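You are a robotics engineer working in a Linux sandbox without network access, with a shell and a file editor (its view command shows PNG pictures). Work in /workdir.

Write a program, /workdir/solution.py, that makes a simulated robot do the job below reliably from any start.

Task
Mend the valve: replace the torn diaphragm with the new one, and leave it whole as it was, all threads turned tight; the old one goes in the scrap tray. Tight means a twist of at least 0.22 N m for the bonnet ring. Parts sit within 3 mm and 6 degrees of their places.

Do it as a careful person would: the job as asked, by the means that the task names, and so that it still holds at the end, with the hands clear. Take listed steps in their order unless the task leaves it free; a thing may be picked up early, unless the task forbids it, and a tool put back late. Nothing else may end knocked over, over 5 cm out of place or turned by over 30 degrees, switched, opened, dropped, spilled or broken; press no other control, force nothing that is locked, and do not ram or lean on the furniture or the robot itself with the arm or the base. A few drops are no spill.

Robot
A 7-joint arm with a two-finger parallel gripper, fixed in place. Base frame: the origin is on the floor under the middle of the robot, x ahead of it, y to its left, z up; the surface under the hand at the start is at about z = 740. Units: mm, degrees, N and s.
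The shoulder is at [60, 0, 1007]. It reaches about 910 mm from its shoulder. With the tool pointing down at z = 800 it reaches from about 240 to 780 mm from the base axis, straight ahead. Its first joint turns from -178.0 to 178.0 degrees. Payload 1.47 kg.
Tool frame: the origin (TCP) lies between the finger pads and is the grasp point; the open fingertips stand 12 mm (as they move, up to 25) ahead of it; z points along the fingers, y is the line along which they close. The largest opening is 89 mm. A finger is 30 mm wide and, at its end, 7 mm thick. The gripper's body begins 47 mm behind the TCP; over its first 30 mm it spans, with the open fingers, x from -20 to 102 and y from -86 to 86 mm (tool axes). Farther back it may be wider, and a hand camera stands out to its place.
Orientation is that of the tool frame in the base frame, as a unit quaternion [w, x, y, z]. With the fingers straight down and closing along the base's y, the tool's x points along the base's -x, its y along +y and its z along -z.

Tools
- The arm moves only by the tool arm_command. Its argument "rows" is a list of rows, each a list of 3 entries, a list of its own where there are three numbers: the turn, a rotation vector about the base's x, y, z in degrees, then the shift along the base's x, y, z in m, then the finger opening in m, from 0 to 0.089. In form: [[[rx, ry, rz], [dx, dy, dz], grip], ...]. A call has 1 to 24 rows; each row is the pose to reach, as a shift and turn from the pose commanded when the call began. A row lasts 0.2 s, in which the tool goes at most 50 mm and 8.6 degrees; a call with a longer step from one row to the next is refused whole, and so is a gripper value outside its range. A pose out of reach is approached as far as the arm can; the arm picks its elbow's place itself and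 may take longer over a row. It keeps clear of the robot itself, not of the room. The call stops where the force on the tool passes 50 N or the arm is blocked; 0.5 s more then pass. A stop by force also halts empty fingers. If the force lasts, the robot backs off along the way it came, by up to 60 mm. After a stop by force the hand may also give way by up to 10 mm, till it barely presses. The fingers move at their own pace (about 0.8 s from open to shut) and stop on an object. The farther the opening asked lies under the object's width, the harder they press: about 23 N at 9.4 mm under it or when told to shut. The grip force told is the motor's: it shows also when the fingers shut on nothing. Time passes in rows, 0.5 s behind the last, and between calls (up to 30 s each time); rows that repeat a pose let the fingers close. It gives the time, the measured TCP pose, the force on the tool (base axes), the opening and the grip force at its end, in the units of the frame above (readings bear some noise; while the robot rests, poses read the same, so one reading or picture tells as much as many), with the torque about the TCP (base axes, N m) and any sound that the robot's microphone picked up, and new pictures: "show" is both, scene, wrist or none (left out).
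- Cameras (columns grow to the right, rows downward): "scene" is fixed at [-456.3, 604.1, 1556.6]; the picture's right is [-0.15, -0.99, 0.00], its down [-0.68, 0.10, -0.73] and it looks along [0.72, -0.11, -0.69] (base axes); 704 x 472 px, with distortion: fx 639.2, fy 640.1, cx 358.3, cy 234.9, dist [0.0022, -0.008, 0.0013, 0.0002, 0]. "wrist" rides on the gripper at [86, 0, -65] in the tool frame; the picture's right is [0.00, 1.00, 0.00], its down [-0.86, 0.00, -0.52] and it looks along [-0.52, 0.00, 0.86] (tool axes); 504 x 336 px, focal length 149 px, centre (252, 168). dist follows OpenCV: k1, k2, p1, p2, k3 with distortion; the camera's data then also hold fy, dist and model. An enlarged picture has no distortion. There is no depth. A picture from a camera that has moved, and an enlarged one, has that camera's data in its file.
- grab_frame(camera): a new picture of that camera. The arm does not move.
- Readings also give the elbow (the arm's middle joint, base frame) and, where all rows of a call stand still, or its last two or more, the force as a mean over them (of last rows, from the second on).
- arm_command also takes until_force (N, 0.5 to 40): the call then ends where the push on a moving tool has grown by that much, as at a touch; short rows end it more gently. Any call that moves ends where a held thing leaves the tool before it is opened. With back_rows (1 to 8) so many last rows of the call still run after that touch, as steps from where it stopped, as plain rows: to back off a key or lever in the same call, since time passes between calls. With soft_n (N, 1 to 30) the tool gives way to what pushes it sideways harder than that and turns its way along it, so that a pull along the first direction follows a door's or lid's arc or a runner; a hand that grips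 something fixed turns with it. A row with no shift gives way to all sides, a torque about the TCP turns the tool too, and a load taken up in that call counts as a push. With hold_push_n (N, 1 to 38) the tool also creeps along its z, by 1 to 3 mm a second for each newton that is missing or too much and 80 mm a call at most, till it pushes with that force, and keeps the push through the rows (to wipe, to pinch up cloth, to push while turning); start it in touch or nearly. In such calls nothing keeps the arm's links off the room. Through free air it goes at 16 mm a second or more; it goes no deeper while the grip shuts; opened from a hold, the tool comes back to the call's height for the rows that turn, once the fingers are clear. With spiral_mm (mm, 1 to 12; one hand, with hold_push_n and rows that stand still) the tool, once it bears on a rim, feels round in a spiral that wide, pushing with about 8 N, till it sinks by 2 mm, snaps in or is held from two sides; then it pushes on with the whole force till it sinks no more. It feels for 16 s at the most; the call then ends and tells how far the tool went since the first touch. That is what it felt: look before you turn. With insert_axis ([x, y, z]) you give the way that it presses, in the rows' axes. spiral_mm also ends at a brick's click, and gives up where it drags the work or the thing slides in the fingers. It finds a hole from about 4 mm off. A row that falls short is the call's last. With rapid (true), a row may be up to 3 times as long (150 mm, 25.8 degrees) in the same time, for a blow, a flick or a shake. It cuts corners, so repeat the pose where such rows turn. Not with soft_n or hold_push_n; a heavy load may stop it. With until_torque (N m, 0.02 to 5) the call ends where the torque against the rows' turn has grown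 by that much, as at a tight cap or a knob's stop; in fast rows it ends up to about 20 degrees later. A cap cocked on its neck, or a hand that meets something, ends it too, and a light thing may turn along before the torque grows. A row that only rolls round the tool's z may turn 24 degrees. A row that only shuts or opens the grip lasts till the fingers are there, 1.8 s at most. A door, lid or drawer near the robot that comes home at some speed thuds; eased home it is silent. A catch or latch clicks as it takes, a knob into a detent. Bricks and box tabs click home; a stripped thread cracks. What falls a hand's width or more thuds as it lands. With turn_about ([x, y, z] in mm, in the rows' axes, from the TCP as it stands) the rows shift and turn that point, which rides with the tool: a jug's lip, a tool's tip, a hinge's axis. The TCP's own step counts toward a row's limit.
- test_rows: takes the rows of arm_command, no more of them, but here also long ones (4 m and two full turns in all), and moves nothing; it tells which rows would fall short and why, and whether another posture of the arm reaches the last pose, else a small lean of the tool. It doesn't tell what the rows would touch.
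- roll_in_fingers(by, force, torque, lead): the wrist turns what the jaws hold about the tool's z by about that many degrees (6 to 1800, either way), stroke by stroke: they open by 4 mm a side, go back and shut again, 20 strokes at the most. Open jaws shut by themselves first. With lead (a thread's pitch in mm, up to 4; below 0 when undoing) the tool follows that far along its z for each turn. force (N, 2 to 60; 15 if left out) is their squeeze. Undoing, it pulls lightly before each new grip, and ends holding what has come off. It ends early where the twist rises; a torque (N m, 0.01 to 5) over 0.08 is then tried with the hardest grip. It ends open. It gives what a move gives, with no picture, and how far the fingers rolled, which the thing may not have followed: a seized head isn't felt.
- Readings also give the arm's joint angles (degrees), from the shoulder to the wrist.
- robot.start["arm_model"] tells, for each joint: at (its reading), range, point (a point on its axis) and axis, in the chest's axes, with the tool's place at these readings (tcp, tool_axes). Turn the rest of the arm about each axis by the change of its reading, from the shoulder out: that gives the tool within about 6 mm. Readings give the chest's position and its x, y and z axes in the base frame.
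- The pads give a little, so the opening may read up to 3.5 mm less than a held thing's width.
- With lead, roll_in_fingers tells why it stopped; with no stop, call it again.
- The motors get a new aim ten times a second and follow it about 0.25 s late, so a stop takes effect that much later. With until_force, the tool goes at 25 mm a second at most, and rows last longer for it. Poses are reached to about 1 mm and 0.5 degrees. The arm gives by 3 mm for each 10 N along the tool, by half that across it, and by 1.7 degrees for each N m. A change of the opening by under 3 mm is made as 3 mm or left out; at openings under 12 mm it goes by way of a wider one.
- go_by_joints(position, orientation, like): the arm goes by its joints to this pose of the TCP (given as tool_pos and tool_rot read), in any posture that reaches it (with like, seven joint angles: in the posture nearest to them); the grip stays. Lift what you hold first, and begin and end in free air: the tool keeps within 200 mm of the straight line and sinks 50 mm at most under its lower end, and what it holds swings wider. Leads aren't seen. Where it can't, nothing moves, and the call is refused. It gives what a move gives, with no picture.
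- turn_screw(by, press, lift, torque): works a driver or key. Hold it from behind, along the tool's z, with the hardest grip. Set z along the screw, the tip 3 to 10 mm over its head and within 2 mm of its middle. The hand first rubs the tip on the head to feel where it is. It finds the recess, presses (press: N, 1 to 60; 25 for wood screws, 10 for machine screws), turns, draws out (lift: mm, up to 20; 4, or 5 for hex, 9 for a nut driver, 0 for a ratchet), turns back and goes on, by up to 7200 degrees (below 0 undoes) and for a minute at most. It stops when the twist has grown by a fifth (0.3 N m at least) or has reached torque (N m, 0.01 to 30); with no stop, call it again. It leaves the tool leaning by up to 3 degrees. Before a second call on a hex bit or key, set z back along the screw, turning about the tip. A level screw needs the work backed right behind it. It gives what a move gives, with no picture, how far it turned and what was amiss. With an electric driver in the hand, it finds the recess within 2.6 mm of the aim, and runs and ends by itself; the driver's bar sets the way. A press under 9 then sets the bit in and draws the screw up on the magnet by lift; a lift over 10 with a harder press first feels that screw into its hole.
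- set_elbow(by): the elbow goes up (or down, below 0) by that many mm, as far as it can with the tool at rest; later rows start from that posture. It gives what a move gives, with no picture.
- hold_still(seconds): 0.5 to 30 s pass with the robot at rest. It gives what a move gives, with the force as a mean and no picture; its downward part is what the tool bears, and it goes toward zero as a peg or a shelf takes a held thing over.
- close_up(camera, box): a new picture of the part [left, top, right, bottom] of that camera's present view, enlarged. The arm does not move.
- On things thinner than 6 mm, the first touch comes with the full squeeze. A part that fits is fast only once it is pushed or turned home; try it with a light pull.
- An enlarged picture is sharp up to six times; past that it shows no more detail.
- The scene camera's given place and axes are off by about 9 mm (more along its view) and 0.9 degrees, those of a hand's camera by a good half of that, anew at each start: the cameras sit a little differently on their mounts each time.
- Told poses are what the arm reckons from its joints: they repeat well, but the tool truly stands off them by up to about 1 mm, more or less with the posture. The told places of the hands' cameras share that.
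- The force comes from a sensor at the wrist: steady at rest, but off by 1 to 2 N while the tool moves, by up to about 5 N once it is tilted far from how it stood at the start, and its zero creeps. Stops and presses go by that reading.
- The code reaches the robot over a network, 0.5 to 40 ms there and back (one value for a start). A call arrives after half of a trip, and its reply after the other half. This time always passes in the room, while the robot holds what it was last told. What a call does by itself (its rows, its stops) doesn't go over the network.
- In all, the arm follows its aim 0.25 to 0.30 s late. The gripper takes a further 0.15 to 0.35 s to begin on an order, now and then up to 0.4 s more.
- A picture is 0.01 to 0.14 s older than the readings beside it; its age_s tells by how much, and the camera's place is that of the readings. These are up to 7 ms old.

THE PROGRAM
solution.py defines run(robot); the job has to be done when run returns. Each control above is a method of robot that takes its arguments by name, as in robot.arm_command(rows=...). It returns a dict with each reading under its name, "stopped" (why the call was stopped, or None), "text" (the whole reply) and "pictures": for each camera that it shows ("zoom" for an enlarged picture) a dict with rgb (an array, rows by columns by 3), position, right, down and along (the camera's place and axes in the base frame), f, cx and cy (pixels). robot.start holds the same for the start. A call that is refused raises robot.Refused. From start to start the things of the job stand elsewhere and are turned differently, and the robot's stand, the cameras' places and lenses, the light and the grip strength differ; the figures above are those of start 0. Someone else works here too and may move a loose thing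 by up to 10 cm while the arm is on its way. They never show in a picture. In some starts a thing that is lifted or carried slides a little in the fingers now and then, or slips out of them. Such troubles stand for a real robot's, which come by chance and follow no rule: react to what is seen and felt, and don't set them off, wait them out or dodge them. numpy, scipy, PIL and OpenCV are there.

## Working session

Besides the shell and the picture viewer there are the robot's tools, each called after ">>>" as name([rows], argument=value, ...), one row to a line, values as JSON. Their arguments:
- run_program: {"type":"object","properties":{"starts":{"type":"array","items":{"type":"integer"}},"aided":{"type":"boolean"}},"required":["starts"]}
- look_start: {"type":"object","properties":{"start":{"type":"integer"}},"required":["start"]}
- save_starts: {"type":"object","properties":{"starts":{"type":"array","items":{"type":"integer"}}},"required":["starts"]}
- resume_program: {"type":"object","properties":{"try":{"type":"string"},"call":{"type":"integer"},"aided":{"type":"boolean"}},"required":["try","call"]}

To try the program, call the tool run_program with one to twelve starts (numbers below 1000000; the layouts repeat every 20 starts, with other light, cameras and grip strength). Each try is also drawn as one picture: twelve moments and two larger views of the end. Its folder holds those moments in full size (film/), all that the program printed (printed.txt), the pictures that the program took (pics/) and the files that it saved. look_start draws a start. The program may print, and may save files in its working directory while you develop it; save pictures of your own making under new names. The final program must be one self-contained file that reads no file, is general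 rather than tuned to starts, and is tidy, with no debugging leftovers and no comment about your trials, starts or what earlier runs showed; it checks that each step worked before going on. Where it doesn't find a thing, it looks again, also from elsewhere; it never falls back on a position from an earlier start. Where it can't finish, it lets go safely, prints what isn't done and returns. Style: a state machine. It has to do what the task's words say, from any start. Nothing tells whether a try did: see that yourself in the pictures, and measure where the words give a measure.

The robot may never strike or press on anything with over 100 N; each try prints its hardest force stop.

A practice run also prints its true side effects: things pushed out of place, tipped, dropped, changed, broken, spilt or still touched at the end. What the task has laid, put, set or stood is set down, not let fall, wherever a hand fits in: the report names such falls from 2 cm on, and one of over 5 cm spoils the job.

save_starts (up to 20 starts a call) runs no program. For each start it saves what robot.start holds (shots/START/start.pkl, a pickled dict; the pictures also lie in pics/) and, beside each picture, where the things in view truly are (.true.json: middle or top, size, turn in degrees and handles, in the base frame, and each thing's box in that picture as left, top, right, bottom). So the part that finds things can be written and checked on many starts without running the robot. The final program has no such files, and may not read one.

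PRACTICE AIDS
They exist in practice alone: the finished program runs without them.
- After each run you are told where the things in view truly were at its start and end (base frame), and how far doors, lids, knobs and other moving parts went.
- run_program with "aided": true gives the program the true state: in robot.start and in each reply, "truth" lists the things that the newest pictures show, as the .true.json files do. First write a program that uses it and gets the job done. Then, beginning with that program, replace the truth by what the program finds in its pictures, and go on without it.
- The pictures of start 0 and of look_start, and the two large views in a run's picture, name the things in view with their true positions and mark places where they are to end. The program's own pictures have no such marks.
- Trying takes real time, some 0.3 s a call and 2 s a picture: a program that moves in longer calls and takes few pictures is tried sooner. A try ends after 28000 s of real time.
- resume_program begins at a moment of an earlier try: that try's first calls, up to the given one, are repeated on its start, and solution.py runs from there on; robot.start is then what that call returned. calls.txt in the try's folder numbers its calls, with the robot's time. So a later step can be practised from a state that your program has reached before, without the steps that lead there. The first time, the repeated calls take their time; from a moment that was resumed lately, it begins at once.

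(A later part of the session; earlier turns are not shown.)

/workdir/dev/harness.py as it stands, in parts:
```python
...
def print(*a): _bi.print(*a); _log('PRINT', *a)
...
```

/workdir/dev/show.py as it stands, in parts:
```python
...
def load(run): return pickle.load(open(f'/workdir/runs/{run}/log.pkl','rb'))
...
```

View /workdir/runs/018_start18/film.png

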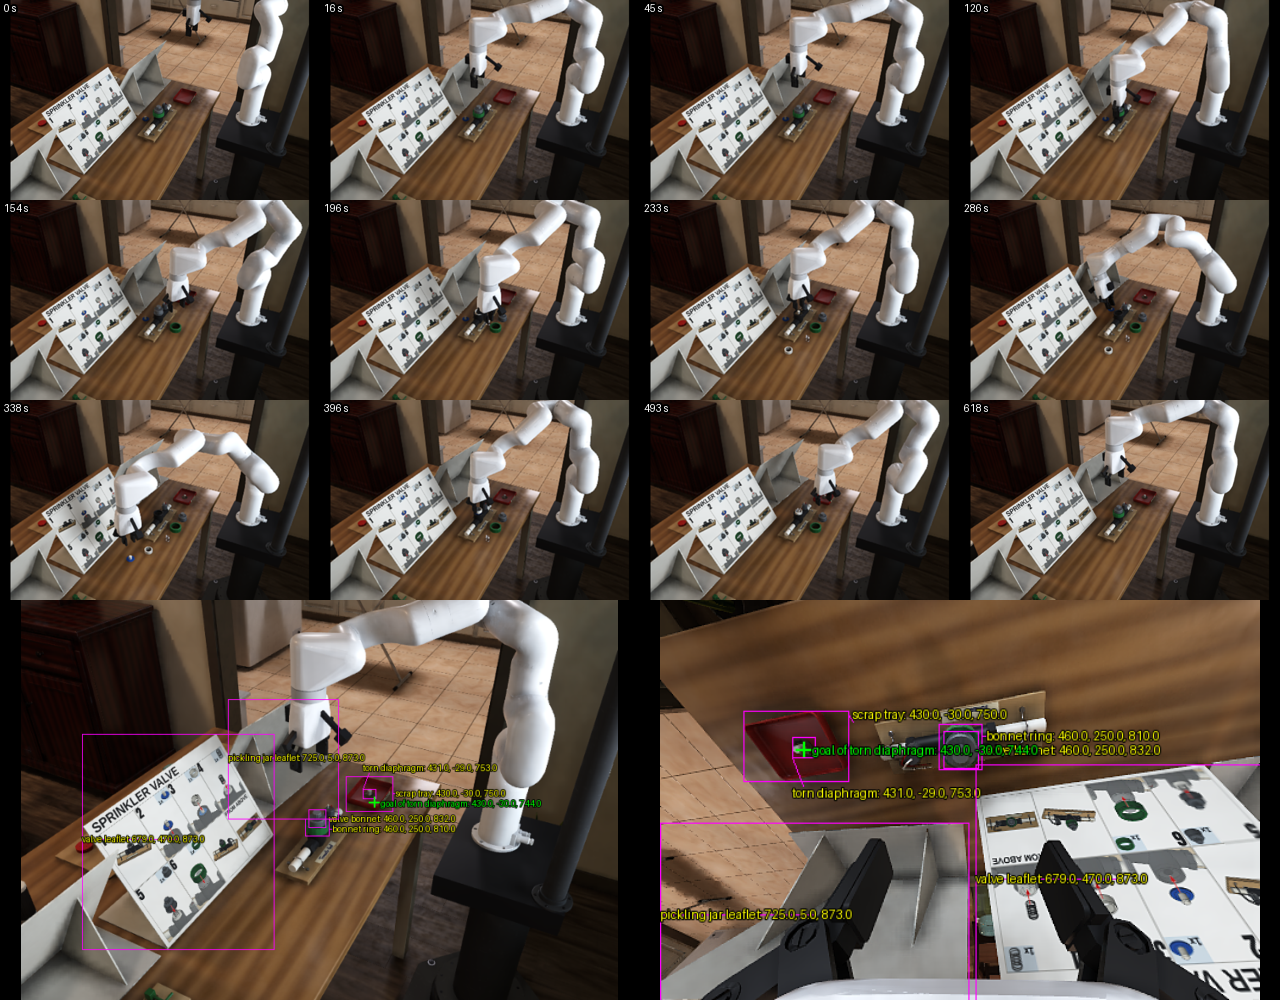

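```bash
cd /workdir && for s in 1 4 11 3 5 19; do echo == $s; grep -A6 "STATE tighten" runs/018_start$s/trace.txt | cut -c1-260 | grep -v look; grep -B3 "STATE tighten" runs/018_start$s/trace.txt | head -3| cut -c1-200;  grep -A3 "STATE unscrew" runs/018_start$s/trace.txt | grep roll | cut -c1-260; grep "see_grasp" runs/018_start$s/trace.txt | tail -1; done
```

```text
== 1
STATE tighten bonnet ring -> valve tries 0 call 272
  273 t494 roll  {'by': 1200, 'force': 20, 'lead': 3.8, 'torque': 0.35} at[218.9, 502.6, 825.9] F[0.0, -0.5, -0.2] T[0.07, -0.02, 0.01] g71.3 J[22, 18, -10, 27] 897.0 the twist at the wrist rose to the torque asked for 
  274 t496 arm_ 3x[0.0, 0.0, 0.0]  at[218.8, 502.6, 825.9] F[0.1, -0.5, -0.2] T[0.07, 0.01, 0.01] g75.2 J[22, 18, -10, 27]   
  275 t497 arm_ 3x[0.0, 0.0, 40.3]  at[219.0, 503.1, 865.9] F[-0.1, -0.1, -0.1] T[0.01, -0.01, 0.0] g75.2 J[18, 20, -8, 26]   
  276 t498 hold  {'seconds': 0.5} at[218.9, 503.0, 865.9] F[0.0, 0.1, -0.2] T[-0.01, 0.0, 0.01] g75.2 J[18, 20, -8, 26]   
   see_in_valve q 0.75 at [218.9 502.5 800.2] tilt 0.2 TRUE [219.0, 502.0, 810.0] tilt 0 yaw -49.0 cpu 0.2
  270 t425 arm_ 1x[0.2, 0.2, 0.0]  at[218.5, 502.2, 846.4] F[0.4, -0.4, -0.1] T[0.05, 0.05, 0.0] g57.3 J[20, 16, -7, -118]   
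  271 t428 arm_ 12x[0.0, 0.0, -6.0] {'until_force': 1.5} at[218.8, 502.9, 840.6] F[0.5, -0.5, 0.0] T[0.09, 0.06, 0.01] g57.3 J[20, 16, -8, -118]   
  272 t430 arm_ 13x[0.0, 0.0, -8.7] {'until_force': 2} at[218.8, 502.3, 834.9] F[0.3, -1.5, -0.1] T[-0.03, 0.01, 0.0] g57.3 J[21, 16, -8, -117]  stopped in row 9: the force on the tool changed by as m
  40 t115 roll  {'by': -1200, 'force': 30, 'lead': -3.8} at[218.9, 502.1, 836.5] F[0.2, -0.6, 0.0] T[0.09, 0.03, -0.01] g71.5 J[26, 40, -22, -148] -760.0  
  41 t132 roll  {'by': -1200, 'force': 30, 'lead': -3.8} at[218.0, 501.9, 844.3] F[-0.2, 0.0, -0.2] T[-0.01, -0.05, 0.0] g57.3 J[29, 50, -28, -174] -210.0 it has come off its thread and is still held 
   see_grasp True grasp [ 0.31  0.16 24.92] pitch -0.1 foot [218.3 502.1 857. ] q 0.69 TRUE [219.0, 502.0, 868.0] tilt 0 yaw 138.0 cpu 0.5
== 4
STATE tighten bonnet ring -> valve tries 2 call 323
  324 t534 roll  {'by': 1200, 'force': 20, 'lead': 3.8, 'torque': 0.35} at[460.4, 149.9, 826.6] F[-0.8, -0.3, 0.1] T[0.04, -0.12, 0.01] g70.8 J[6, 8, 0, -2] 898.0 the twist at the wrist rose to the torque asked for 
  325 t535 arm_ 3x[0.0, 0.0, 0.0]  at[460.4, 149.9, 826.6] F[-0.9, -0.1, 0.0] T[0.02, -0.12, 0.01] g74.8 J[6, 8, 0, -2]   
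  326 t536 arm_ 2x[0.0, 0.0, 39.6]  at[459.6, 149.9, 866.6] F[-1.0, -0.1, 0.5] T[0.01, -0.15, 0.01] g74.8 J[0, 8, 0, -3]   
  327 t537 hold  {'seconds': 0.5} at[460.0, 150.1, 866.6] F[-0.8, -0.1, 0.1] T[0.01, -0.11, 0.0] g74.8 J[0, 8, 0, -3]   
   see_in_valve q 0.72 at [460.  149.9 800.1] tilt 0.3 TRUE [460.0, 150.0, 811.0] tilt 0 yaw -85.0 cpu 0.3
  321 t466 arm_ 1x[-0.4, -0.2, 0.0]  at[461.1, 149.8, 846.4] F[-0.5, -0.1, 0.0] T[0.03, -0.07, 0.02] g57.3 J[3, 5, 0, -130]   
  322 t470 arm_ 12x[0.0, 0.0, -6.0] {'until_force': 1.5} at[460.0, 150.1, 840.2] F[-0.7, 0.0, 0.0] T[0.0, -0.11, 0.02] g57.3 J[4, 5, 0, -130]   
  323 t472 arm_ 11x[0.0, 0.0, -7.6] {'until_force': 2} at[460.5, 149.7, 835.7] F[-0.5, 0.0, 0.3] T[0.05, -0.09, 0.03] g57.3 J[4, 5, 0, -130]  stopped in row 8: the force on the tool changed by as much
  40 t113 roll  {'by': -1200, 'force': 30, 'lead': -3.8} at[459.9, 150.0, 835.0] F[0.1, 0.2, -0.2] T[-0.05, 0.02, 0.0] g71.5 J[4, 13, -2, -149] -740.0  
  41 t131 roll  {'by': -1200, 'force': 30, 'lead': -3.8} at[460.3, 150.0, 842.1] F[-0.4, 0.6, -0.2] T[-0.11, -0.05, 0.0] g57.3 J[3, 14, -2, -148] -180.0 it has come off its thread and is still held 
   see_grasp True grasp [ 0.28 -0.09 25.63] pitch 0.3 foot [460.  149.9 857.1] q 0.67 TRUE [460.0, 150.0, 868.0] tilt 0 yaw 96.0 cpu 0.4
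== 11
STATE tighten bonnet ring -> valve tries 0 call 264
  265 t469 roll  {'by': 1200, 'force': 20, 'lead': 3.8, 'torque': 0.35} at[253.5, 467.1, 825.9] F[0.2, -0.1, 0.1] T[0.04, 0.04, -0.03] g71.3 J[18, 10, -4, 91] 959.0 the twist at the wrist rose to the torque asked for 
  266 t471 arm_ 3x[0.0, 0.0, 0.0]  at[253.5, 467.1, 825.9] F[0.4, -0.2, 0.0] T[0.04, 0.06, -0.02] g75.3 J[18, 10, -4, 91]   
  267 t472 arm_ 3x[0.0, 0.0, 40.3]  at[253.3, 467.1, 866.5] F[0.5, -0.1, 0.2] T[0.03, 0.1, -0.03] g75.3 J[14, 10, -3, 90]   
  268 t473 hold  {'seconds': 0.5} at[253.4, 467.0, 866.0] F[0.5, 0.0, 0.3] T[0.02, 0.08, -0.02] g75.3 J[14, 10, -3, 90]   
   see_in_valve q 0.65 at [254.5 466.9 800.5] tilt 0.7 TRUE [255.0, 467.0, 810.0] tilt 0 yaw -137.0 cpu 0.2
  262 t402 arm_ 1x[0.3, -0.0, -0.0]  at[254.3, 466.1, 845.6] F[0.1, 0.1, 0.0] T[0.0, 0.03, -0.02] g57.2 J[16, 16, -6, -123]   
  263 t405 arm_ 12x[0.0, 0.0, -6.0] {'until_force': 1.5} at[254.6, 466.2, 840.0] F[0.0, 0.0, 0.2] T[0.02, 0.01, -0.02] g57.2 J[17, 16, -6, -123]   
  264 t406 arm_ 12x[0.0, 0.0, -8.3] {'until_force': 2} at[253.4, 466.8, 836.7] F[0.1, -0.1, 0.1] T[0.03, 0.03, -0.02] g57.2 J[17, 16, -6, -123]  stopped in row 7: the force on the tool changed by as m
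  35 t119 roll  {'by': -1200, 'force': 30, 'lead': -3.8} at[253.9, 467.8, 841.4] F[0.0, 0.4, -0.6] T[-0.07, -0.01, -0.01] g57.2 J[22, 43, -20, -142] -930.0 it has come off its thread and is still held 
   see_grasp True grasp [-0.36 -0.18 24.68] pitch 0.2 foot [253.9 465.8 857. ] q 0.62 TRUE [254.0, 466.0, 868.0] tilt 0 yaw 136.0 cpu 0.5
== 3
STATE tighten bonnet ring -> valve tries 0 call 295
  296 t507 roll  {'by': 1200, 'force': 20, 'lead': 3.8, 'torque': 0.35} at[220.3, 502.4, 827.0] F[0.6, -0.2, 0.1] T[0.02, 0.08, -0.01] g71.1 J[22, 20, -10, 13] 891.0 the twist at the wrist rose to the torque asked for 
  297 t509 arm_ 3x[0.0, 0.0, 0.0]  at[220.3, 502.4, 827.0] F[0.7, -0.2, 0.2] T[0.01, 0.11, -0.01] g75.3 J[22, 20, -10, 13]   
  298 t510 arm_ 2x[0.0, 0.0, 39.2]  at[220.1, 501.4, 866.2] F[0.3, -0.2, -0.1] T[0.02, 0.05, -0.01] g75.3 J[18, 21, -8, 12]   
  299 t511 hold  {'seconds': 0.5} at[220.4, 501.5, 866.1] F[0.3, -0.2, 0.1] T[0.03, 0.05, -0.01] g75.3 J[18, 21, -8, 12]   
   see_in_valve q 0.68 at [220.  502.  800.2] tilt 0.4 TRUE [219.0, 502.0, 810.0] tilt 0 yaw -50.0 cpu 0.2
  293 t440 arm_ 1x[0.4, -0.1, 0.0]  at[220.0, 501.6, 847.3] F[0.4, -0.3, -0.1] T[0.04, 0.07, 0.0] g57.1 J[19, 12, -5, -120]   
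  294 t443 arm_ 12x[0.0, 0.0, -6.0] {'until_force': 1.5} at[219.9, 501.6, 841.3] F[0.5, 0.0, 0.0] T[0.0, 0.07, 0.0] g57.1 J[20, 12, -5, -119]   
  295 t445 arm_ 13x[0.0, 0.0, -8.4] {'until_force': 2} at[220.0, 502.1, 835.8] F[0.4, -0.2, -0.5] T[0.01, 0.07, 0.0] g57.1 J[20, 12, -6, -119]  stopped in row 10: the force on the tool changed by as m
  37 t111 roll  {'by': -1200, 'force': 30, 'lead': -3.8} at[220.1, 502.1, 836.6] F[0.1, -0.2, 0.0] T[0.03, 0.01, -0.01] g71.7 J[26, 43, -24, -147] -760.0  
  38 t129 roll  {'by': -1200, 'force': 30, 'lead': -3.8} at[220.3, 500.9, 845.0] F[0.3, -0.1, -0.3] T[0.01, 0.05, -0.01] g57.1 J[30, 53, -29, -173] -210.0 it has come off its thread and is still held 
   see_grasp True grasp [-0.11 -0.13 25.87] pitch -0.0 foot [220.2 501.4 856.4] q 0.62 TRUE [219.0, 502.0, 867.0] tilt 0 yaw 137.0 cpu 0.5
== 5
STATE tighten bonnet ring -> valve tries 0 call 261
  262 t483 roll  {'by': 1200, 'force': 20, 'lead': 3.8, 'torque': 0.35} at[254.2, 538.4, 824.2] F[-0.6, 0.2, -1.1] T[-0.04, -0.08, 0.02] g71.3 J[30, 17, -11, 10] 892.0 the twist at the wrist rose to the torque asked for 
  263 t485 arm_ 3x[0.0, 0.0, 0.0]  at[254.2, 538.4, 824.2] F[-0.3, 0.2, -1.0] T[-0.04, -0.04, 0.02] g75.3 J[30, 17, -11, 10]   
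  264 t486 arm_ 3x[0.0, 0.0, 42.0]  at[253.7, 538.6, 866.4] F[-0.4, 0.1, -1.0] T[-0.02, -0.05, 0.02] g75.3 J[26, 18, -10, 10]   
  265 t487 hold  {'seconds': 0.5} at[253.8, 538.8, 866.2] F[-0.2, 0.2, -1.0] T[-0.04, -0.01, 0.01] g75.3 J[26, 18, -10, 10]   
   see_in_valve q 0.72 at [254.6 538.1 800.6] tilt 0.7 TRUE [255.0, 537.0, 810.0] tilt 0 yaw -49.0 cpu 0.2
  259 t416 arm_ 1x[0.2, -0.2, 0.0]  at[255.2, 538.1, 845.8] F[-0.5, -0.2, -0.6] T[0.03, -0.06, 0.02] g57.4 J[28, 14, -8, -120]   
  260 t420 arm_ 12x[0.0, 0.0, -6.0] {'until_force': 1.5} at[255.1, 537.6, 839.4] F[-0.3, -0.1, -0.5] T[0.02, -0.03, 0.02] g57.4 J[28, 14, -8, -120]   
  261 t422 arm_ 11x[0.0, 0.0, -7.1] {'until_force': 2} at[254.7, 538.1, 835.8] F[-0.8, 0.0, -0.3] T[0.0, -0.08, 0.04] g57.4 J[29, 14, -9, -119]  stopped in row 8: the force on the tool changed by as m
  37 t112 roll  {'by': -1200, 'force': 30, 'lead': -3.8} at[254.4, 538.3, 835.0] F[0.3, -0.1, -0.1] T[0.01, 0.05, 0.0] g71.6 J[37, 46, -32, -165] -780.0  
  38 t130 roll  {'by': -1200, 'force': 30, 'lead': -3.8} at[254.1, 536.8, 842.7] F[0.2, 0.2, -0.4] T[-0.04, 0.03, 0.01] g57.4 J[37, 49, -34, -163] -180.0 it has come off its thread and is still held 
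   see_grasp True grasp [ 0.51  0.19 25.3 ] pitch 0.0 foot [253.6 538.2 856. ] q 0.67 TRUE [254.0, 538.0, 866.0] tilt 0 yaw 136.0 cpu 0.5
== 19
STATE tighten bonnet ring -> valve tries 0 call 282
  283 t497 roll  {'by': 1200, 'force': 20, 'lead': 3.8, 'torque': 0.35} at[255.4, 537.5, 826.6] F[0.3, -0.1, -0.4] T[0.02, 0.03, 0.0] g71.3 J[30, 17, -11, 10] 892.0 the twist at the wrist rose to the torque asked for 
  284 t498 arm_ 3x[0.0, 0.0, 0.0]  at[255.4, 537.5, 826.6] F[0.1, -0.3, -0.3] T[0.05, 0.02, 0.01] g75.2 J[30, 17, -11, 10]   
  285 t499 arm_ 2x[0.0, 0.0, 39.6]  at[255.7, 537.2, 866.5] F[0.0, -0.2, -0.5] T[0.03, 0.0, -0.01] g75.2 J[26, 18, -9, 9]   
  286 t500 hold  {'seconds': 0.5} at[255.7, 537.3, 866.0] F[-0.1, -0.3, -0.5] T[0.05, -0.02, -0.02] g75.2 J[26, 18, -9, 9]   
   see_in_valve q 0.72 at [255.4 537.6 800.3] tilt 0.7 TRUE [255.0, 537.0, 810.0] tilt 0 yaw -49.0 cpu 0.2
  280 t431 arm_ 1x[0.5, -0.0, -0.0]  at[254.6, 537.4, 846.3] F[0.0, -0.5, -0.2] T[0.1, 0.0, 0.0] g57.3 J[28, 16, -9, -119]   
  281 t434 arm_ 12x[0.0, 0.0, -6.0] {'until_force': 1.5} at[255.4, 537.3, 840.2] F[-0.2, -0.4, -0.6] T[0.07, -0.04, 0.01] g57.3 J[28, 14, -8, -120]   
  282 t436 arm_ 11x[0.0, 0.0, -7.6] {'until_force': 2} at[255.2, 537.5, 835.5] F[0.1, -0.8, 0.5] T[0.03, 0.0, 0.0] g57.3 J[28, 14, -9, -120]  stopped in row 8: the force on the tool changed by as much
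  35 t109 roll  {'by': -1200, 'force': 30, 'lead': -3.8} at[255.1, 537.3, 835.2] F[0.1, 0.3, -0.1] T[-0.04, 0.02, 0.0] g71.5 J[37, 46, -32, -164] -780.0  
  36 t126 roll  {'by': -1200, 'force': 30, 'lead': -3.8} at[255.2, 537.3, 842.1] F[0.1, 0.5, -0.3] T[-0.07, 0.01, -0.01] g57.3 J[37, 49, -34, -164] -180.0 it has come off its thread and is still held 
   see_grasp True grasp [ 0.16 -0.08 25.59] pitch -0.1 foot [255.7 537.3 857. ] q 0.66 TRUE [255.0, 537.0, 868.0] tilt 0 yaw 138.0 cpu 0.5
```

```bash
cd /workdir && cp solution.py dev/last_sol.py && cat > solution.py <<'E'
import numpy as np
def run(robot):
    def yaw(o):
        return [(x['yaw'],x['centre'][2]) for x in o.get('truth',[]) if x['name']=='bonnet ring']
    g=0.0435
    o=robot.arm_command(rows=[[[0,0,0],[0,0,0],g]]*4); print('grip',o['grip_width'],o['gripper_force'],o['torque'], yaw(robot.grab_frame(camera='wrist')))
    s=''
    tot=0
    for d in [-1]*4+[1]*4+[1]*8+[2]*6+[4]*5:
        o=robot.arm_command(rows=[[[0,0,d],[0,0,0],g]]*4); tot+=d
        s+=f" {tot}:{o['torque'][2]:.2f}"
        if tot in(-4,0,8,20,40): s+=str(yaw(robot.grab_frame(camera='wrist')))
    print(s)
E
```

```text
(no output)
```

>>> resume_program(try="018_start11", call=265, aided=true)

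```text
start 11: the program ran to its end; ended at 510 s after 34 calls; force stops 0; side effects: sv ring is still touched; picture: runs/019_start11/film.png
truly, at the start (base frame, mm): new diaphragm middle [137.0, 374.0, 749.0], turned 57.0 degrees; valve bonnet middle [255.0, 467.0, 832.0], turned -45.0 degrees; bonnet ring middle [255.0, 467.0, 811.0], turned -45.0 degrees; scrap tray top [431.0, 247.0, 744.0], turned -45.0 degrees; pickling jar leaflet middle [567.0, 468.0, 873.0], turned 135.0 degrees; scrap tray middle [431.0, 247.0, 750.0], turned -45.0 degrees
truly, at the end (base frame, mm): valve bonnet middle [255.0, 467.0, 832.0], turned -43.0 degrees; bonnet ring middle [255.0, 467.0, 811.0], turned -105.0 degrees; torn diaphragm middle [431.0, 247.0, 753.0], turned -48.0 degrees; scrap tray top [431.0, 247.0, 744.0], turned -45.0 degrees; scrap tray middle [431.0, 247.0, 750.0], turned -45.0 degrees; pickling jar leaflet middle [567.0, 468.0, 873.0], turned 135.0 degrees; valve leaflet middle [266.0, 792.0, 873.0], turned -45.0 degrees
grip 58.1 25.4 [-0.16, 0.15, 0.01] [(-137.0, 810.0)]
 -1:0.41 -2:0.48 -3:0.48 -4:0.52[(-137.0, 810.0)] -3:-0.02 -2:-0.38 -1:-0.44 0:-0.50[(-137.0, 810.0)] 1:-0.38 2:-0.41 3:-0.34 4:-0.30 5:-0.24 6:-0.14 7:-0.26 8:-0.28[(-136.0, 810.0)] 10:-0.48 12:-0.57 14:0.07 16:0.02 18:-0.03 20:-0.05[(-126.0, 811.0)] 24:-0.01 28:-0.05 32:-0.05 36:-0.04 40:-0.04[(-105.0, 811.0)]
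```

>>> resume_program(try="018_start4", call=324, aided=true)

```text
start 4: the program ran to its end; ended at 572 s after 34 calls; force stops 0; side effects: sv ring is still touched; picture: runs/020_start4/film.png
truly, at the start (base frame, mm): new diaphragm middle [374.0, 229.0, 749.0], turned 129.0 degrees; valve bonnet middle [460.0, 150.0, 832.0], turned -90.0 degrees; bonnet ring middle [460.0, 150.0, 811.0], turned -90.0 degrees; scrap tray top [430.0, -130.0, 744.0], turned -90.0 degrees; valve leaflet middle [679.0, 370.0, 873.0], turned -90.0 degrees
truly, at the end (base frame, mm): valve bonnet middle [460.0, 150.0, 832.0], turned -90.0 degrees; bonnet ring middle [460.0, 150.0, 811.0], turned -43.0 degrees; torn diaphragm middle [431.0, -130.0, 753.0], turned -103.0 degrees; scrap tray top [430.0, -130.0, 744.0], turned -90.0 degrees; scrap tray middle [430.0, -130.0, 750.0], turned -90.0 degrees; valve leaflet middle [679.0, 370.0, 873.0], turned -90.0 degrees; pickling jar leaflet middle [681.0, -70.0, 873.0], turned 90.0 degrees; pickling jar middle [900.0, 150.0, 797.0], turned 90.0 degrees
grip 57.5 27.9 [0.01, -0.14, 0.02] [(-85.0, 811.0)]
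 -1:-0.09 -2:-0.17 -3:0.00 -4:0.43[(-88.0, 810.0)] -3:0.03 -2:0.00 -1:0.03 0:0.01[(-84.0, 811.0)] 1:0.01 2:0.00 3:0.02 4:0.02 5:-0.01 6:-0.03 7:-0.03 8:-0.03[(-75.0, 811.0)] 10:-0.02 12:0.02 14:-0.03 16:-0.02 18:-0.03 20:-0.03[(-63.0, 811.0)] 24:-0.01 28:-0.02 32:0.01 36:0.02 40:0.05[(-43.0, 811.0)]
```

```bash
cd /workdir && cat > solution.py <<'E'
import numpy as np
def run(robot):
    def yaw():
        o=robot.grab_frame(camera='wrist')
        return [x['yaw'] for x in o.get('truth',[]) if x['name']=='bonnet ring']
    g=0.0
    def sweep(ds,every):
        s='';tot=0
        for k,d in enumerate(ds):
            o=robot.arm_command(rows=[[[0,0,d],[0,0,0],g]]*4); tot+=d
            s+=f" {tot:.1f}:{o['torque'][2]:.2f}"
            if k%every==every-1: s+=str(yaw())
        print(s)
    def grip():
        o=robot.arm_command(rows=[[[0,0,0],[0,0,0],g]]*4); print('grip',o['grip_width'],o['gripper_force'],o['torque'], yaw())
    grip(); sweep([-.5]*20,4); sweep([.3]*3,3)
    o=robot.arm_command(rows=[[[0,0,0],[0,0,0],.072]]*4); print('open',o['torque'],yaw())
    grip(); sweep([.4]*24,4)
E
grep -B3 "STATE unscrew" runs/018_start1/trace.txt | cut -c1-200
```

```text
  37 t49 arm_ 1x[0.4, -0.2, -0.0]  at[218.7, 501.1, 828.6] F[0.1, -0.3, 0.1] T[0.06, 0.01, 0.01] g74.8 J[21, -6, 3, -125]   
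  38 t50 arm_ 1x[0.0, 0.0, -2.8] {'until_force': 4} at[219.1, 501.3, 826.6] F[0.1, -0.3, 0.0] T[0.05, 0.02, 0.0] g74.8 J[21, -5, 3, -125]   
  39 t52 arm_ 3x[0.0, 0.0, 0.0]  at[218.8, 502.1, 826.9] F[-0.4, 2.2, 0.6] T[0.12, 0.03, 0.0] g57.5 J[21, -5, 3, -125]   
STATE unscrew bonnet ring -> table tries 0 call 39
```

>>> resume_program(try="018_start4", call=324, aided=true)

```text
start 4: the program ran to its end; ended at 605 s after 65 calls; force stops 0; side effects: sv ring is still touched; picture: runs/021_start4/film.png
truly, at the start (base frame, mm): new diaphragm middle [374.0, 229.0, 749.0], turned 129.0 degrees; valve bonnet middle [460.0, 150.0, 832.0], turned -90.0 degrees; bonnet ring middle [460.0, 150.0, 811.0], turned -90.0 degrees; scrap tray top [430.0, -130.0, 744.0], turned -90.0 degrees; valve leaflet middle [679.0, 370.0, 873.0], turned -90.0 degrees
truly, at the end (base frame, mm): valve bonnet middle [460.0, 150.0, 832.0], turned -90.0 degrees; bonnet ring middle [460.0, 150.0, 811.0], turned -78.0 degrees; torn diaphragm middle [431.0, -130.0, 753.0], turned -103.0 degrees; scrap tray top [430.0, -130.0, 744.0], turned -90.0 degrees; scrap tray middle [430.0, -130.0, 750.0], turned -90.0 degrees; valve leaflet middle [679.0, 370.0, 873.0], turned -90.0 degrees; pickling jar leaflet middle [681.0, -70.0, 873.0], turned 90.0 degrees; pickling jar middle [900.0, 150.0, 797.0], turned 90.0 degrees
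grip 57.5 27.7 [0.0, -0.13, 0.02] [-85.0]
 -0.5:0.09 -1.0:0.07 -1.5:0.18 -2.0:-0.11[-87.0] -2.5:0.12 -3.0:0.12 -3.5:-0.10 -4.0:-0.16[-87.0] -4.5:0.07 -5.0:0.23 -5.5:0.19 -6.0:0.29[-87.0] -6.5:0.25 -7.0:0.16 -7.5:0.21 -8.0:0.11[-88.0] -8.5:0.28 -9.0:0.49 -9.5:0.28 -10.0:0.09[-88.0]
 0.3:0.21 0.6:-0.27 0.9:-0.33[-88.0]
open [0.07, -0.11, 0.01] [-88.0]
grip 56.8 27.5 [-0.56, -0.4, -0.2] [-88.0]
 0.4:0.19 0.8:-0.06 1.2:0.20 1.6:0.00[-87.0] 2.0:-0.02 2.4:0.03 2.8:-0.02 3.2:-0.01[-85.0] 3.6:0.01 4.0:0.02 4.4:0.01 4.8:-0.01[-83.0] 5.2:-0.02 5.6:-0.02 6.0:0.03 6.4:0.03[-82.0] 6.8:0.00 7.2:0.02 7.6:0.01 8.0:0.02[-80.0] 8.4:0.02 8.8:-0.01 9.2:0.02 9.6:0.00[-78.0]
```

>>> resume_program(try="018_start1", call=39, aided=true)

```text
start 1: the program ran to its end; ended at 124 s after 65 calls; force stops 0; side effects: sv ring is still touched; picture: runs/022_start1/film.png
truly, at the start (base frame, mm): new diaphragm middle [42.0, 570.0, 749.0], turned 137.0 degrees; valve bonnet middle [219.0, 502.0, 832.0], turned -45.0 degrees; bonnet ring middle [219.0, 502.0, 811.0], turned -45.0 degrees; scrap tray top [396.0, 283.0, 744.0], turned -45.0 degrees
truly, at the end (base frame, mm): new diaphragm middle [42.0, 570.0, 749.0], turned 137.0 degrees; valve bonnet middle [219.0, 502.0, 832.0], turned -45.0 degrees; bonnet ring middle [219.0, 502.0, 811.0], turned -41.0 degrees; scrap tray top [396.0, 283.0, 744.0], turned -45.0 degrees; valve leaflet middle [203.0, 792.0, 873.0], turned -46.0 degrees; scrap tray middle [396.0, 283.0, 750.0], turned -45.0 degrees; pickling jar leaflet middle [531.0, 503.0, 873.0], turned 135.0 degrees; pickling jar middle [531.0, 813.0, 797.0], turned 135.0 degrees
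grip 57.5 27.8 [0.08, 0.02, 0.02] [-45.0]
 -0.5:0.02 -1.0:-0.06 -1.5:-0.06 -2.0:-0.11[-46.0] -2.5:-0.03 -3.0:0.08 -3.5:-0.04 -4.0:-0.17[-46.0] -4.5:0.19 -5.0:-0.03 -5.5:0.10 -6.0:0.24[-47.0] -6.5:0.08 -7.0:0.20 -7.5:0.02 -8.0:0.36[-48.0] -8.5:0.26 -9.0:0.20 -9.5:0.48 -10.0:0.42[-49.0]
 0.3:0.13 0.6:0.31 0.9:0.21[-49.0]
open [0.02, 0.0, 0.0] [-49.0]
grip 57.3 27.8 [-0.38, 0.04, -0.1] [-49.0]
 0.4:0.17 0.8:-0.28 1.2:-0.08 1.6:-0.22[-49.0] 2.0:-0.05 2.4:0.06 2.8:-0.37 3.2:-0.02[-48.0] 3.6:0.15 4.0:-0.21 4.4:-0.14 4.8:-0.09[-46.0] 5.2:0.00 5.6:-0.05 6.0:-0.03 6.4:-0.02[-44.0] 6.8:-0.01 7.2:-0.02 7.6:-0.03 8.0:0.02[-43.0] 8.4:-0.03 8.8:-0.04 9.2:-0.04 9.6:-0.02[-41.0]
```

```bash
cd /workdir && cat > solution.py <<'E'
import numpy as np
def run(robot):
    def yaw():
        o=robot.grab_frame(camera='wrist')
        return [x['yaw'] for x in o.get('truth',[]) if x['name']=='bonnet ring']
    g=0.0
    def snd(o): return [l for l in o['text'].splitlines() if 'sound' in l or 'heard' in l or 'crack' in l]
    def sweep(ds):
        s='';tot=0
        for k,d in enumerate(ds):
            o=robot.arm_command(rows=[[[0,0,d],[0,0,0],g]]*2); tot+=d; z=snd(o)
            T=[o['torque'][2]]+[robot.hold_still(seconds=0.5)['torque'][2] for _ in range(7)]
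            s+=f" {tot:.0f}:{np.mean(T):.2f}~{np.std(T):.2f}{yaw()}{z or ''}"
        print(s); print(T)
    def grip():
        o=robot.arm_command(rows=[[[0,0,0],[0,0,0],g]]*4); print('grip',o['grip_width'],o['gripper_force'],o['torque'], yaw())
    grip(); print(robot.hold_still(seconds=1)['text'][:700]); sweep([-2]*12)
    for tq in (0.6,1.0,2.0):
        o=robot.roll_in_fingers(by=60,force=60,lead=3.8,torque=tq); print(tq,o.get('fingers rolled'),o['stopped'],snd(o),yaw())
    grip(); sweep([2]*12)
E
```

```text
(no output)
```

>>> resume_program(try="018_start4", call=324, aided=true)

```text
start 4: the program ran to its end; ended at 767 s after 227 calls; force stops 0; side effects: sv ring is still touched; picture: runs/023_start4/film.png
truly, at the start (base frame, mm): new diaphragm middle [374.0, 229.0, 749.0], turned 129.0 degrees; valve bonnet middle [460.0, 150.0, 832.0], turned -90.0 degrees; bonnet ring middle [460.0, 150.0, 811.0], turned -90.0 degrees; scrap tray top [430.0, -130.0, 744.0], turned -90.0 degrees; valve leaflet middle [679.0, 370.0, 873.0], turned -90.0 degrees
truly, at the end (base frame, mm): valve bonnet middle [460.0, 150.0, 832.0], turned -90.0 degrees; bonnet ring middle [460.0, 150.0, 811.0], turned -75.0 degrees; torn diaphragm middle [431.0, -130.0, 753.0], turned -103.0 degrees; scrap tray top [430.0, -130.0, 744.0], turned -90.0 degrees; scrap tray middle [430.0, -130.0, 750.0], turned -90.0 degrees; valve leaflet middle [679.0, 370.0, 873.0], turned -90.0 degrees; pickling jar leaflet middle [681.0, -70.0, 873.0], turned 90.0 degrees; pickling jar middle [900.0, 150.0, 797.0], turned 90.0 degrees
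grip 57.5 27.7 [0.03, -0.09, 0.02] [-85.0]
time: 537.1
tool_pos: [460.4, 150.2, 826.5]
tool_rot: [-0.002, 0.98, 0.197, -0.005]
force: [-0.9, -0.1, 0.3]
mean force: [-0.84, -0.11, 0.27]
torque: [0.01, -0.13, 0.04]
grip_width: 57.5
gripper_force: 27.5
joint angles: [12.3, 5.4, 8.1, 136.1, -0.6, 39.0, -1.9]
elbow: [136.0, 24.0, 1294.0]
chest position: [-0.0, 0.0, 1007.1]
chest axes: [[1.0, 0.0, 0.0], [0.0, 1.0, 0.0], [0.0, 0.0, 1.0]]
 -2:0.02~0.15[-86.0] -4:0.05~0.14[-86.0] -6:-0.01~0.08[-86.0] -8:0.05~0.24[-87.0] -10:0.10~0.16[-88.0] -12:0.21~0.17[-89.0] -14:0.39~0.23[-90.0] -16:0.41~0.18[-90.0] -18:0.28~0.23[-90.0] -20:0.27~0.23[-90.0] -22:0.10~0.16[-90.0] -24:0.07~0.17[-90.0]
[0.27, 0.26, -0.11, 0.17, -0.15, 0.14, -0.17, 0.14]
0.6 0.0 the twist at the wrist rose to the torque asked for [] [-90.0]
1.0 60.0 None [] [-91.0]
2.0 60.0 None [] [-91.0]
grip 58.0 27.7 [0.39, 0.23, 0.22] [-91.0]
 2:0.00~0.20[-91.0] 4:0.01~0.22[-91.0] 6:0.04~0.18[-91.0] 8:-0.20~0.20[-91.0] 10:-0.41~0.20[-90.0] 12:-0.14~0.17[-87.0] 14:-0.02~0.01[-85.0] 16:-0.01~0.01[-83.0] 18:-0.00~0.00[-81.0] 20:-0.02~0.01[-79.0] 22:-0.01~0.02[-77.0] 24:-0.03~0.00[-75.0]
[-0.03, -0.03, -0.03, -0.03, -0.03, -0.03, -0.02, -0.03]
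```

>>> resume_program(try="018_start1", call=39, aided=true)

```text
start 1: the program ran to its end; ended at 289 s after 227 calls; force stops 0; side effects: sv ring is still touched; picture: runs/024_start1/film.png
truly, at the start (base frame, mm): new diaphragm middle [42.0, 570.0, 749.0], turned 137.0 degrees; valve bonnet middle [219.0, 502.0, 832.0], turned -45.0 degrees; bonnet ring middle [219.0, 502.0, 811.0], turned -45.0 degrees; scrap tray top [396.0, 283.0, 744.0], turned -45.0 degrees
truly, at the end (base frame, mm): new diaphragm middle [42.0, 570.0, 749.0], turned 137.0 degrees; valve bonnet middle [219.0, 502.0, 832.0], turned -45.0 degrees; bonnet ring middle [219.0, 502.0, 811.0], turned -35.0 degrees; scrap tray top [396.0, 283.0, 744.0], turned -45.0 degrees; valve leaflet middle [203.0, 792.0, 873.0], turned -46.0 degrees; scrap tray middle [396.0, 283.0, 750.0], turned -45.0 degrees; pickling jar leaflet middle [531.0, 503.0, 873.0], turned 135.0 degrees; pickling jar middle [531.0, 813.0, 797.0], turned 135.0 degrees
grip 57.5 27.8 [0.08, 0.02, 0.02] [-45.0]
time: 55.0
tool_pos: [218.7, 502.0, 826.8]
tool_rot: [-0.001, -0.131, 0.991, 0.002]
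force: [-0.4, 2.2, 0.7]
mean force: [-0.41, 2.26, 0.68]
torque: [0.1, 0.02, 0.01]
grip_width: 57.5
gripper_force: 28.2
joint angles: [77.5, 21.0, -5.4, 114.4, 3.2, 44.6, -125.0]
elbow: [98.2, 148.9, 1262.0]
chest position: [-0.1, 0.0, 1006.9]
chest axes: [[1.0, 0.0, 0.0], [0.0, 1.0, -0.0001], [0.0, 0.0001, 1.0]]
 -2:0.02~0.07[-46.0] -4:0.05~0.10[-46.0] -6:0.01~0.20[-47.0] -8:0.17~0.24[-49.0] -10:0.37~0.24[-49.0] -12:0.45~0.10[-50.0] -14:0.47~0.09[-50.0] -16:0.29~0.15[-50.0] -18:0.34~0.16[-50.0] -20:0.32~0.12[-51.0] -22:0.21~0.13[-51.0] -24:0.17~0.17[-51.0]
[0.58, 0.25, 0.07, -0.01, 0.13, 0.09, 0.11, 0.1]
0.6 0.0 the twist at the wrist rose to the torque asked for [] [-51.0]
1.0 60.0 None [] [-51.0]
2.0 60.0 None [] [-51.0]
grip 57.5 27.7 [0.29, 0.2, 0.25] [-51.0]
 2:0.08~0.23[-51.0] 4:0.09~0.21[-51.0] 6:0.09~0.35[-51.0] 8:-0.24~0.28[-51.0] 10:-0.22~0.16[-50.0] 12:-0.03~0.19[-47.0] 14:-0.01~0.01[-45.0] 16:-0.03~0.01[-43.0] 18:-0.03~0.01[-41.0] 20:-0.03~0.00[-39.0] 22:-0.03~0.01[-37.0] 24:-0.02~0.02[-35.0]
[-0.04, -0.01, -0.04, -0.02, -0.03, 0.0, -0.01, 0.0]
```

```bash
cd /workdir && cp dev/last_sol.py solution.py; for r in 009_start7 013_start19; do echo == $r; grep -n -i -B2 -A3 "left the\|lost\|slip" runs/$r/printed.txt | cut -c1-220 | head -24; done; grep -l -i "left the\|lost" runs/0*/printed.txt; python3 - <<'E'
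import pickle,glob
for r in ('009_start7','013_start19'):
    L=pickle.load(open(f'/workdir/runs/{r}/log.pkl','rb'))
    for i,l in enumerate(L):
        if 'lost' in l['tag'] or (i and 'lost' in L[i-1]['tag']): print(r,i,l['tag'],l['at'],[(k,v['centre'],v['tilt'],v['yaw']) for k,v in (l['truth'].items() if isinstance(l['truth'],dict) else [(x['name'],x) for x in l['truth'] if 'centre' in x]) if 'spring' in k or 'support' in k])
E
```

```text
== 009_start7
79-284 up valve spring [-3.0, 722.0, 794.0] tilt 0 yaw -37.0 rel [-0.   0.4 29. ] seen True g 18.0 at [-2.8, 721.4, 823.0] F [-0.2, -0.7, -0.3] stop  []
80-286 over valve spring [70.0, 638.0, 804.0] tilt 50 yaw -39.0 rel [ 8.3  0.  25.7] seen True g 17.6 at [79.3, 637.0, 829.3] F [-2.0, 0.6, -0.2] stop stopped in row 7: the force on the tool passed its limit at  []
81:LOST valve spring time: 286.4
82-tool_pos: [79.3, 637.0, 829.3]
83-tool_rot: [-0.018, -0.059, 0.997, 0.039]
84-force: [-2.0, 0.6, -0.2]
--
93-stops so far: 2, the hardest at 57 N
94-stopped in row 7: the force on the tool passed its limit at 57 N (the readings are from after the stop); the commanded pose is now the measured one
95:288 lost valve spring [70.0, 638.0, 804.0] tilt 50 yaw -39.0 rel [ 8.2  0.4 25.8] seen True g 17.6 at [79.2, 636.7, 829.4] F [-2.3, 1.1, 0.1] stop  []
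96:290 lost valve spring [44.0, 598.0, 749.0] tilt 90 yaw -131.0 rel [ 41.  -33.8 181.4] seen True g 88.8 at [80.9, 636.3, 930.4] F [-0.3, -1.1, 0.0] stop  []
97-293 pre valve spring [44.0, 598.0, 749.0] tilt 90 yaw -131.0 rel [ 1.4  0.9 58. ] seen True g 34.4 at [45.6, 597.5, 807.0] F [-0.2, -0.9, 0.3] stop  []
98-TIPPED valve spring
== 013_start19
runs/009_start7/printed.txt
009_start7 47 lost valve spring [ 80.9 636.3 930.4] [('support ring', [113.0, 608.0, 814.0], 0, -44.0), ('valve spring', [44.0, 598.0, 749.0], 90, -131.0)]
009_start7 48 lost valve spring [ 80.9 636.3 930.4] [('support ring', [113.0, 608.0, 814.0], 0, -44.0), ('valve spring', [44.0, 598.0, 749.0], 90, -131.0)]
009_start7 49 pre valve spring [ 45.6 597.5 807. ] [('valve spring', [44.0, 598.0, 749.0], 90, -131.0)]
013_start19 47 lost valve spring [112.7 678.2 929.8] [('support ring', [254.0, 538.0, 814.0], 0, -44.0), ('valve spring', [93.0, 663.0, 749.0], 90, -84.0)]
013_start19 48 lost valve spring [112.7 678.2 929.8] [('valve spring', [93.0, 663.0, 749.0], 90, -84.0)]
013_start19 49 pre valve spring [ 92.6 662.8 806.7] [('valve spring', [93.0, 663.0, 749.0], 90, -84.0)]
```

```bash
cd /workdir && ls runs/013_start19 | head; for f in runs/013_*/*.txt; do n=$(grep -c "LOST" $f); [ $n -gt 0 ] && { echo == $f; grep -B3 "LOST" $f | cut -c1-200; }; done 2>/dev/null | head -40; grep -h "see_grasp False" runs/01[48]*/trace.txt | cut -c1-160
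```

```text
calls.txt
film
film.png
log.pkl
pics
printed.txt
solution.py
trace.txt
== runs/013_start19/trace.txt
   settle [[0.7, -0.2, -0.3], [0.0, 0.8, 0.0]]
274 grip valve spring [113.0, 678.0, 753.0] tilt 0 yaw -45.0 rel [ 0.6 -0.3 28.8] seen True g 18.4 at [113.4, 678.5, 781.8] F [0.2, 0.0, -0.2] stop  []
276 lift valve spring [90.0, 675.0, 750.0] tilt 85 yaw -80.0 rel [23.6 -1.2 62.2] seen True g 3.7 at [113.1, 678.5, 812.3] F [-0.1, -0.1, -0.3] stop stopped in row 3: the held thing left the tool; the
LOST valve spring time: 275.7
== runs/013_start9/trace.txt
   settle [[-0.1, -0.3, -0.2], [-0.1, -0.1, -0.3]]
248 grip support ring [130.0, 597.0, 747.0] tilt 0 yaw -45.0 rel [ 0.3 -0.2 23.4] seen False g 20.8 at [130.3, 597.2, 770.4] F [0.0, -0.3, -0.2] stop  []
249 lift support ring [130.0, 597.0, 747.0] tilt 0 yaw -45.0 rel [ 0.1 -0.1 52.9] seen False g 20.8 at [130.1, 597.1, 799.9] F [0.1, -0.3, 0.2] stop  []
LOST support ring time: 248.8
   see_grasp False grasp [-7.45  0.06 40.46] pitch 21.0 foot [  6.8 651.6 756.7] q 0.50 TRUE [1.0, 650.0, 768.0] tilt 1 yaw -45.0 cpu 1.7
   see_grasp False grasp [ 0.73 -0.08 22.01] pitch -0.1 foot [219.2 501.9 860.4] q 0.64 TRUE [218.0, 502.0, 871.0] tilt 0 yaw 138.0 cpu 0.5
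   see_grasp False grasp [ 0.7  -0.06 22.45] pitch -0.1 foot [235.9 349.9 755.2] q 0.74 TRUE [235.0, 350.0, 766.0] tilt 0 yaw 138.0 cpu 0.5
   see_grasp False grasp [-0.45  0.24 28.64] pitch -0.5 foot [152.3 435.3 753.1] q 0.73 TRUE [153.0, 435.0, 764.0] tilt 1 yaw 137.0 cpu 0.5
   see_grasp False grasp [ 2.2  -0.01 36.09] pitch -9.6 foot [460.7 300.8 825.9] q 0.62 TRUE [461.0, 301.0, 835.0] tilt 0 yaw -168.0 cpu 0.4
   see_grasp False grasp [ 2.18 -0.05 35.97] pitch -9.6 foot [337.4 118.3 756.1] q 0.66 TRUE [337.0, 118.0, 765.0] tilt 0 yaw -168.0 cpu 0.3
   see_grasp False grasp [ 1.75  0.28 36.  ] pitch -9.7 foot [148.1 573.9 825. ] q 0.66 TRUE [148.0, 573.0, 834.0] tilt 0 yaw -102.0 cpu 0.3
   see_grasp False grasp [ 1.59 -0.09 36.23] pitch -9.7 foot [-77.5 665.  755.9] q 0.72 TRUE [-78.0, 664.0, 765.0] tilt 0 yaw -102.0 cpu 0.3
   see_grasp False grasp [ 3.76 -0.14 36.17] pitch -19.9 foot [461.  249.3 825.9] q 0.63 TRUE [461.0, 250.0, 835.0] tilt 0 yaw -100.0 cpu 0.3
   see_grasp False grasp [ 3.77  0.4  36.4 ] pitch -19.9 foot [459.8 520.3 755.5] q 0.71 TRUE [460.0, 520.0, 765.0] tilt 0 yaw -100.0 cpu 0.3
   see_grasp False grasp [-1.27 -0.09 28.81] pitch -0.2 foot [239.6 349.9 752.1] q 0.75 TRUE [239.0, 350.0, 763.0] tilt 1 yaw 137.0 cpu 0.5
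```

```bash
cd /workdir && python3 - <<'E'
import json,glob,pickle,numpy as np
for r in sorted(glob.glob('runs/009_*')+glob.glob('runs/013_*'),key=lambda r:int(r.split('start')[1])):
    L=pickle.load(open(r+'/log.pkl','rb')); T={}
    s=int(r.split('start')[1])
    for l in L:
        for k,v in (l['truth'].items() if isinstance(l['truth'],dict) else [(x['name'],x) for x in l['truth'] if 'centre' in x]): T.setdefault(k,v)
    for f in glob.glob(f'shots/{s%20}/pics/*.true.json'):
        d=json.load(open(f))
        for x in (d if isinstance(d,list) else d.get('things',d)):
            if 'centre' in x: T[x['name']]=x
    v=T['bonnet ring']; a=np.radians(v['yaw']+90); U=np.array([np.cos(a),np.sin(a)]); W=np.array([-U[1],U[0]])
    print(s,v['centre'][:2],' '.join(f"{k[:7]}({(np.array(x['centre'][:2])-v['centre'][:2])@U:.0f},{(np.array(x['centre'][:2])-v['centre'][:2])@W:.0f},{(x['yaw']-v['yaw'])%360:.0f})" for k,x in sorted(T.items()) if 'leaf' in k or 'new' in k or 'tray' in k))
E
```

```text
0 [219.0, 502.0] new dia(67,179,295) picklin(221,-220,180) scrap t(-30,-280,0) valve l(218,220,0)
1 [219.0, 502.0] new dia(-77,173,182) picklin(221,-220,180) scrap t(-30,-280,0) valve l(194,216,359)
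2 [510.0, 300.0] new dia(-143,118,19) picklin(221,-220,180) scrap t(-30,-280,0) valve l(223,224,0)
3 [219.0, 502.0] new dia(-49,182,40) picklin(221,-220,180) scrap t(-106,16,10) valve l(218,220,0)
5 [255.0, 537.0] new dia(-130,127,53) picklin(221,-220,180) scrap t(-30,-279,0) valve l(184,221,358)
6 [460.0, 300.0] new dia(-62,198,246) picklin(221,-220,180) scrap t(-30,-280,0) valve l(252,223,0)
7 [113.0, 608.0] new dia(-78,-62,332) picklin(221,-220,180) scrap t(-30,-280,0) valve l(218,220,0)
8 [510.0, 200.0] new dia(-138,234,166) picklin(221,-220,180) scrap t(-30,-280,0) valve l(219,220,0)
9 [325.0, 537.0] new dia(-88,98,197) picklin(221,-220,180) scrap t(-30,-280,0) valve l(220,220,0)
10 [460.0, 300.0] new dia(76,210,281) picklin(221,-220,180) scrap t(-30,-280,0) valve l(219,220,0)
11 [255.0, 467.0] new dia(-149,18,102) picklin(221,-220,180) scrap t(-31,-280,0) valve l(238,222,0)
12 [184.0, 537.0] new dia(-110,137,161) picklin(221,-220,180) scrap t(-30,-280,0) valve l(198,219,359)
13 [460.0, 200.0] new dia(-133,9,32) picklin(221,-220,180) scrap t(-30,-280,0) valve l(197,217,0)
14 [560.0, 350.0] new dia(-87,153,37) picklin(221,-220,180) scrap t(-30,-280,0) valve l(213,222,1)
15 [149.0, 573.0] new dia(-19,207,303) picklin(221,-220,180) scrap t(-31,-280,0) valve l(218,220,0)
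16 [290.0, 502.0] new dia(-100,58,19) picklin(221,-220,180) scrap t(-30,-280,0) valve l(202,217,1)
17 [255.0, 537.0] new dia(-82,243,2) picklin(221,-220,180) scrap t(-30,-279,0) valve l(219,221,0)
18 [460.0, 250.0] new dia(76,-3,222) picklin(221,-220,180) scrap t(-30,-280,0) valve l(219,220,0)
19 [255.0, 537.0] new dia(-136,134,323) picklin(221,-220,180) scrap t(-30,-279,0) valve l(219,221,0)
27 [113.0, 608.0] new dia(-78,-62,332) picklin(221,-220,180) scrap t(-30,-280,0) valve l(218,220,0)
```

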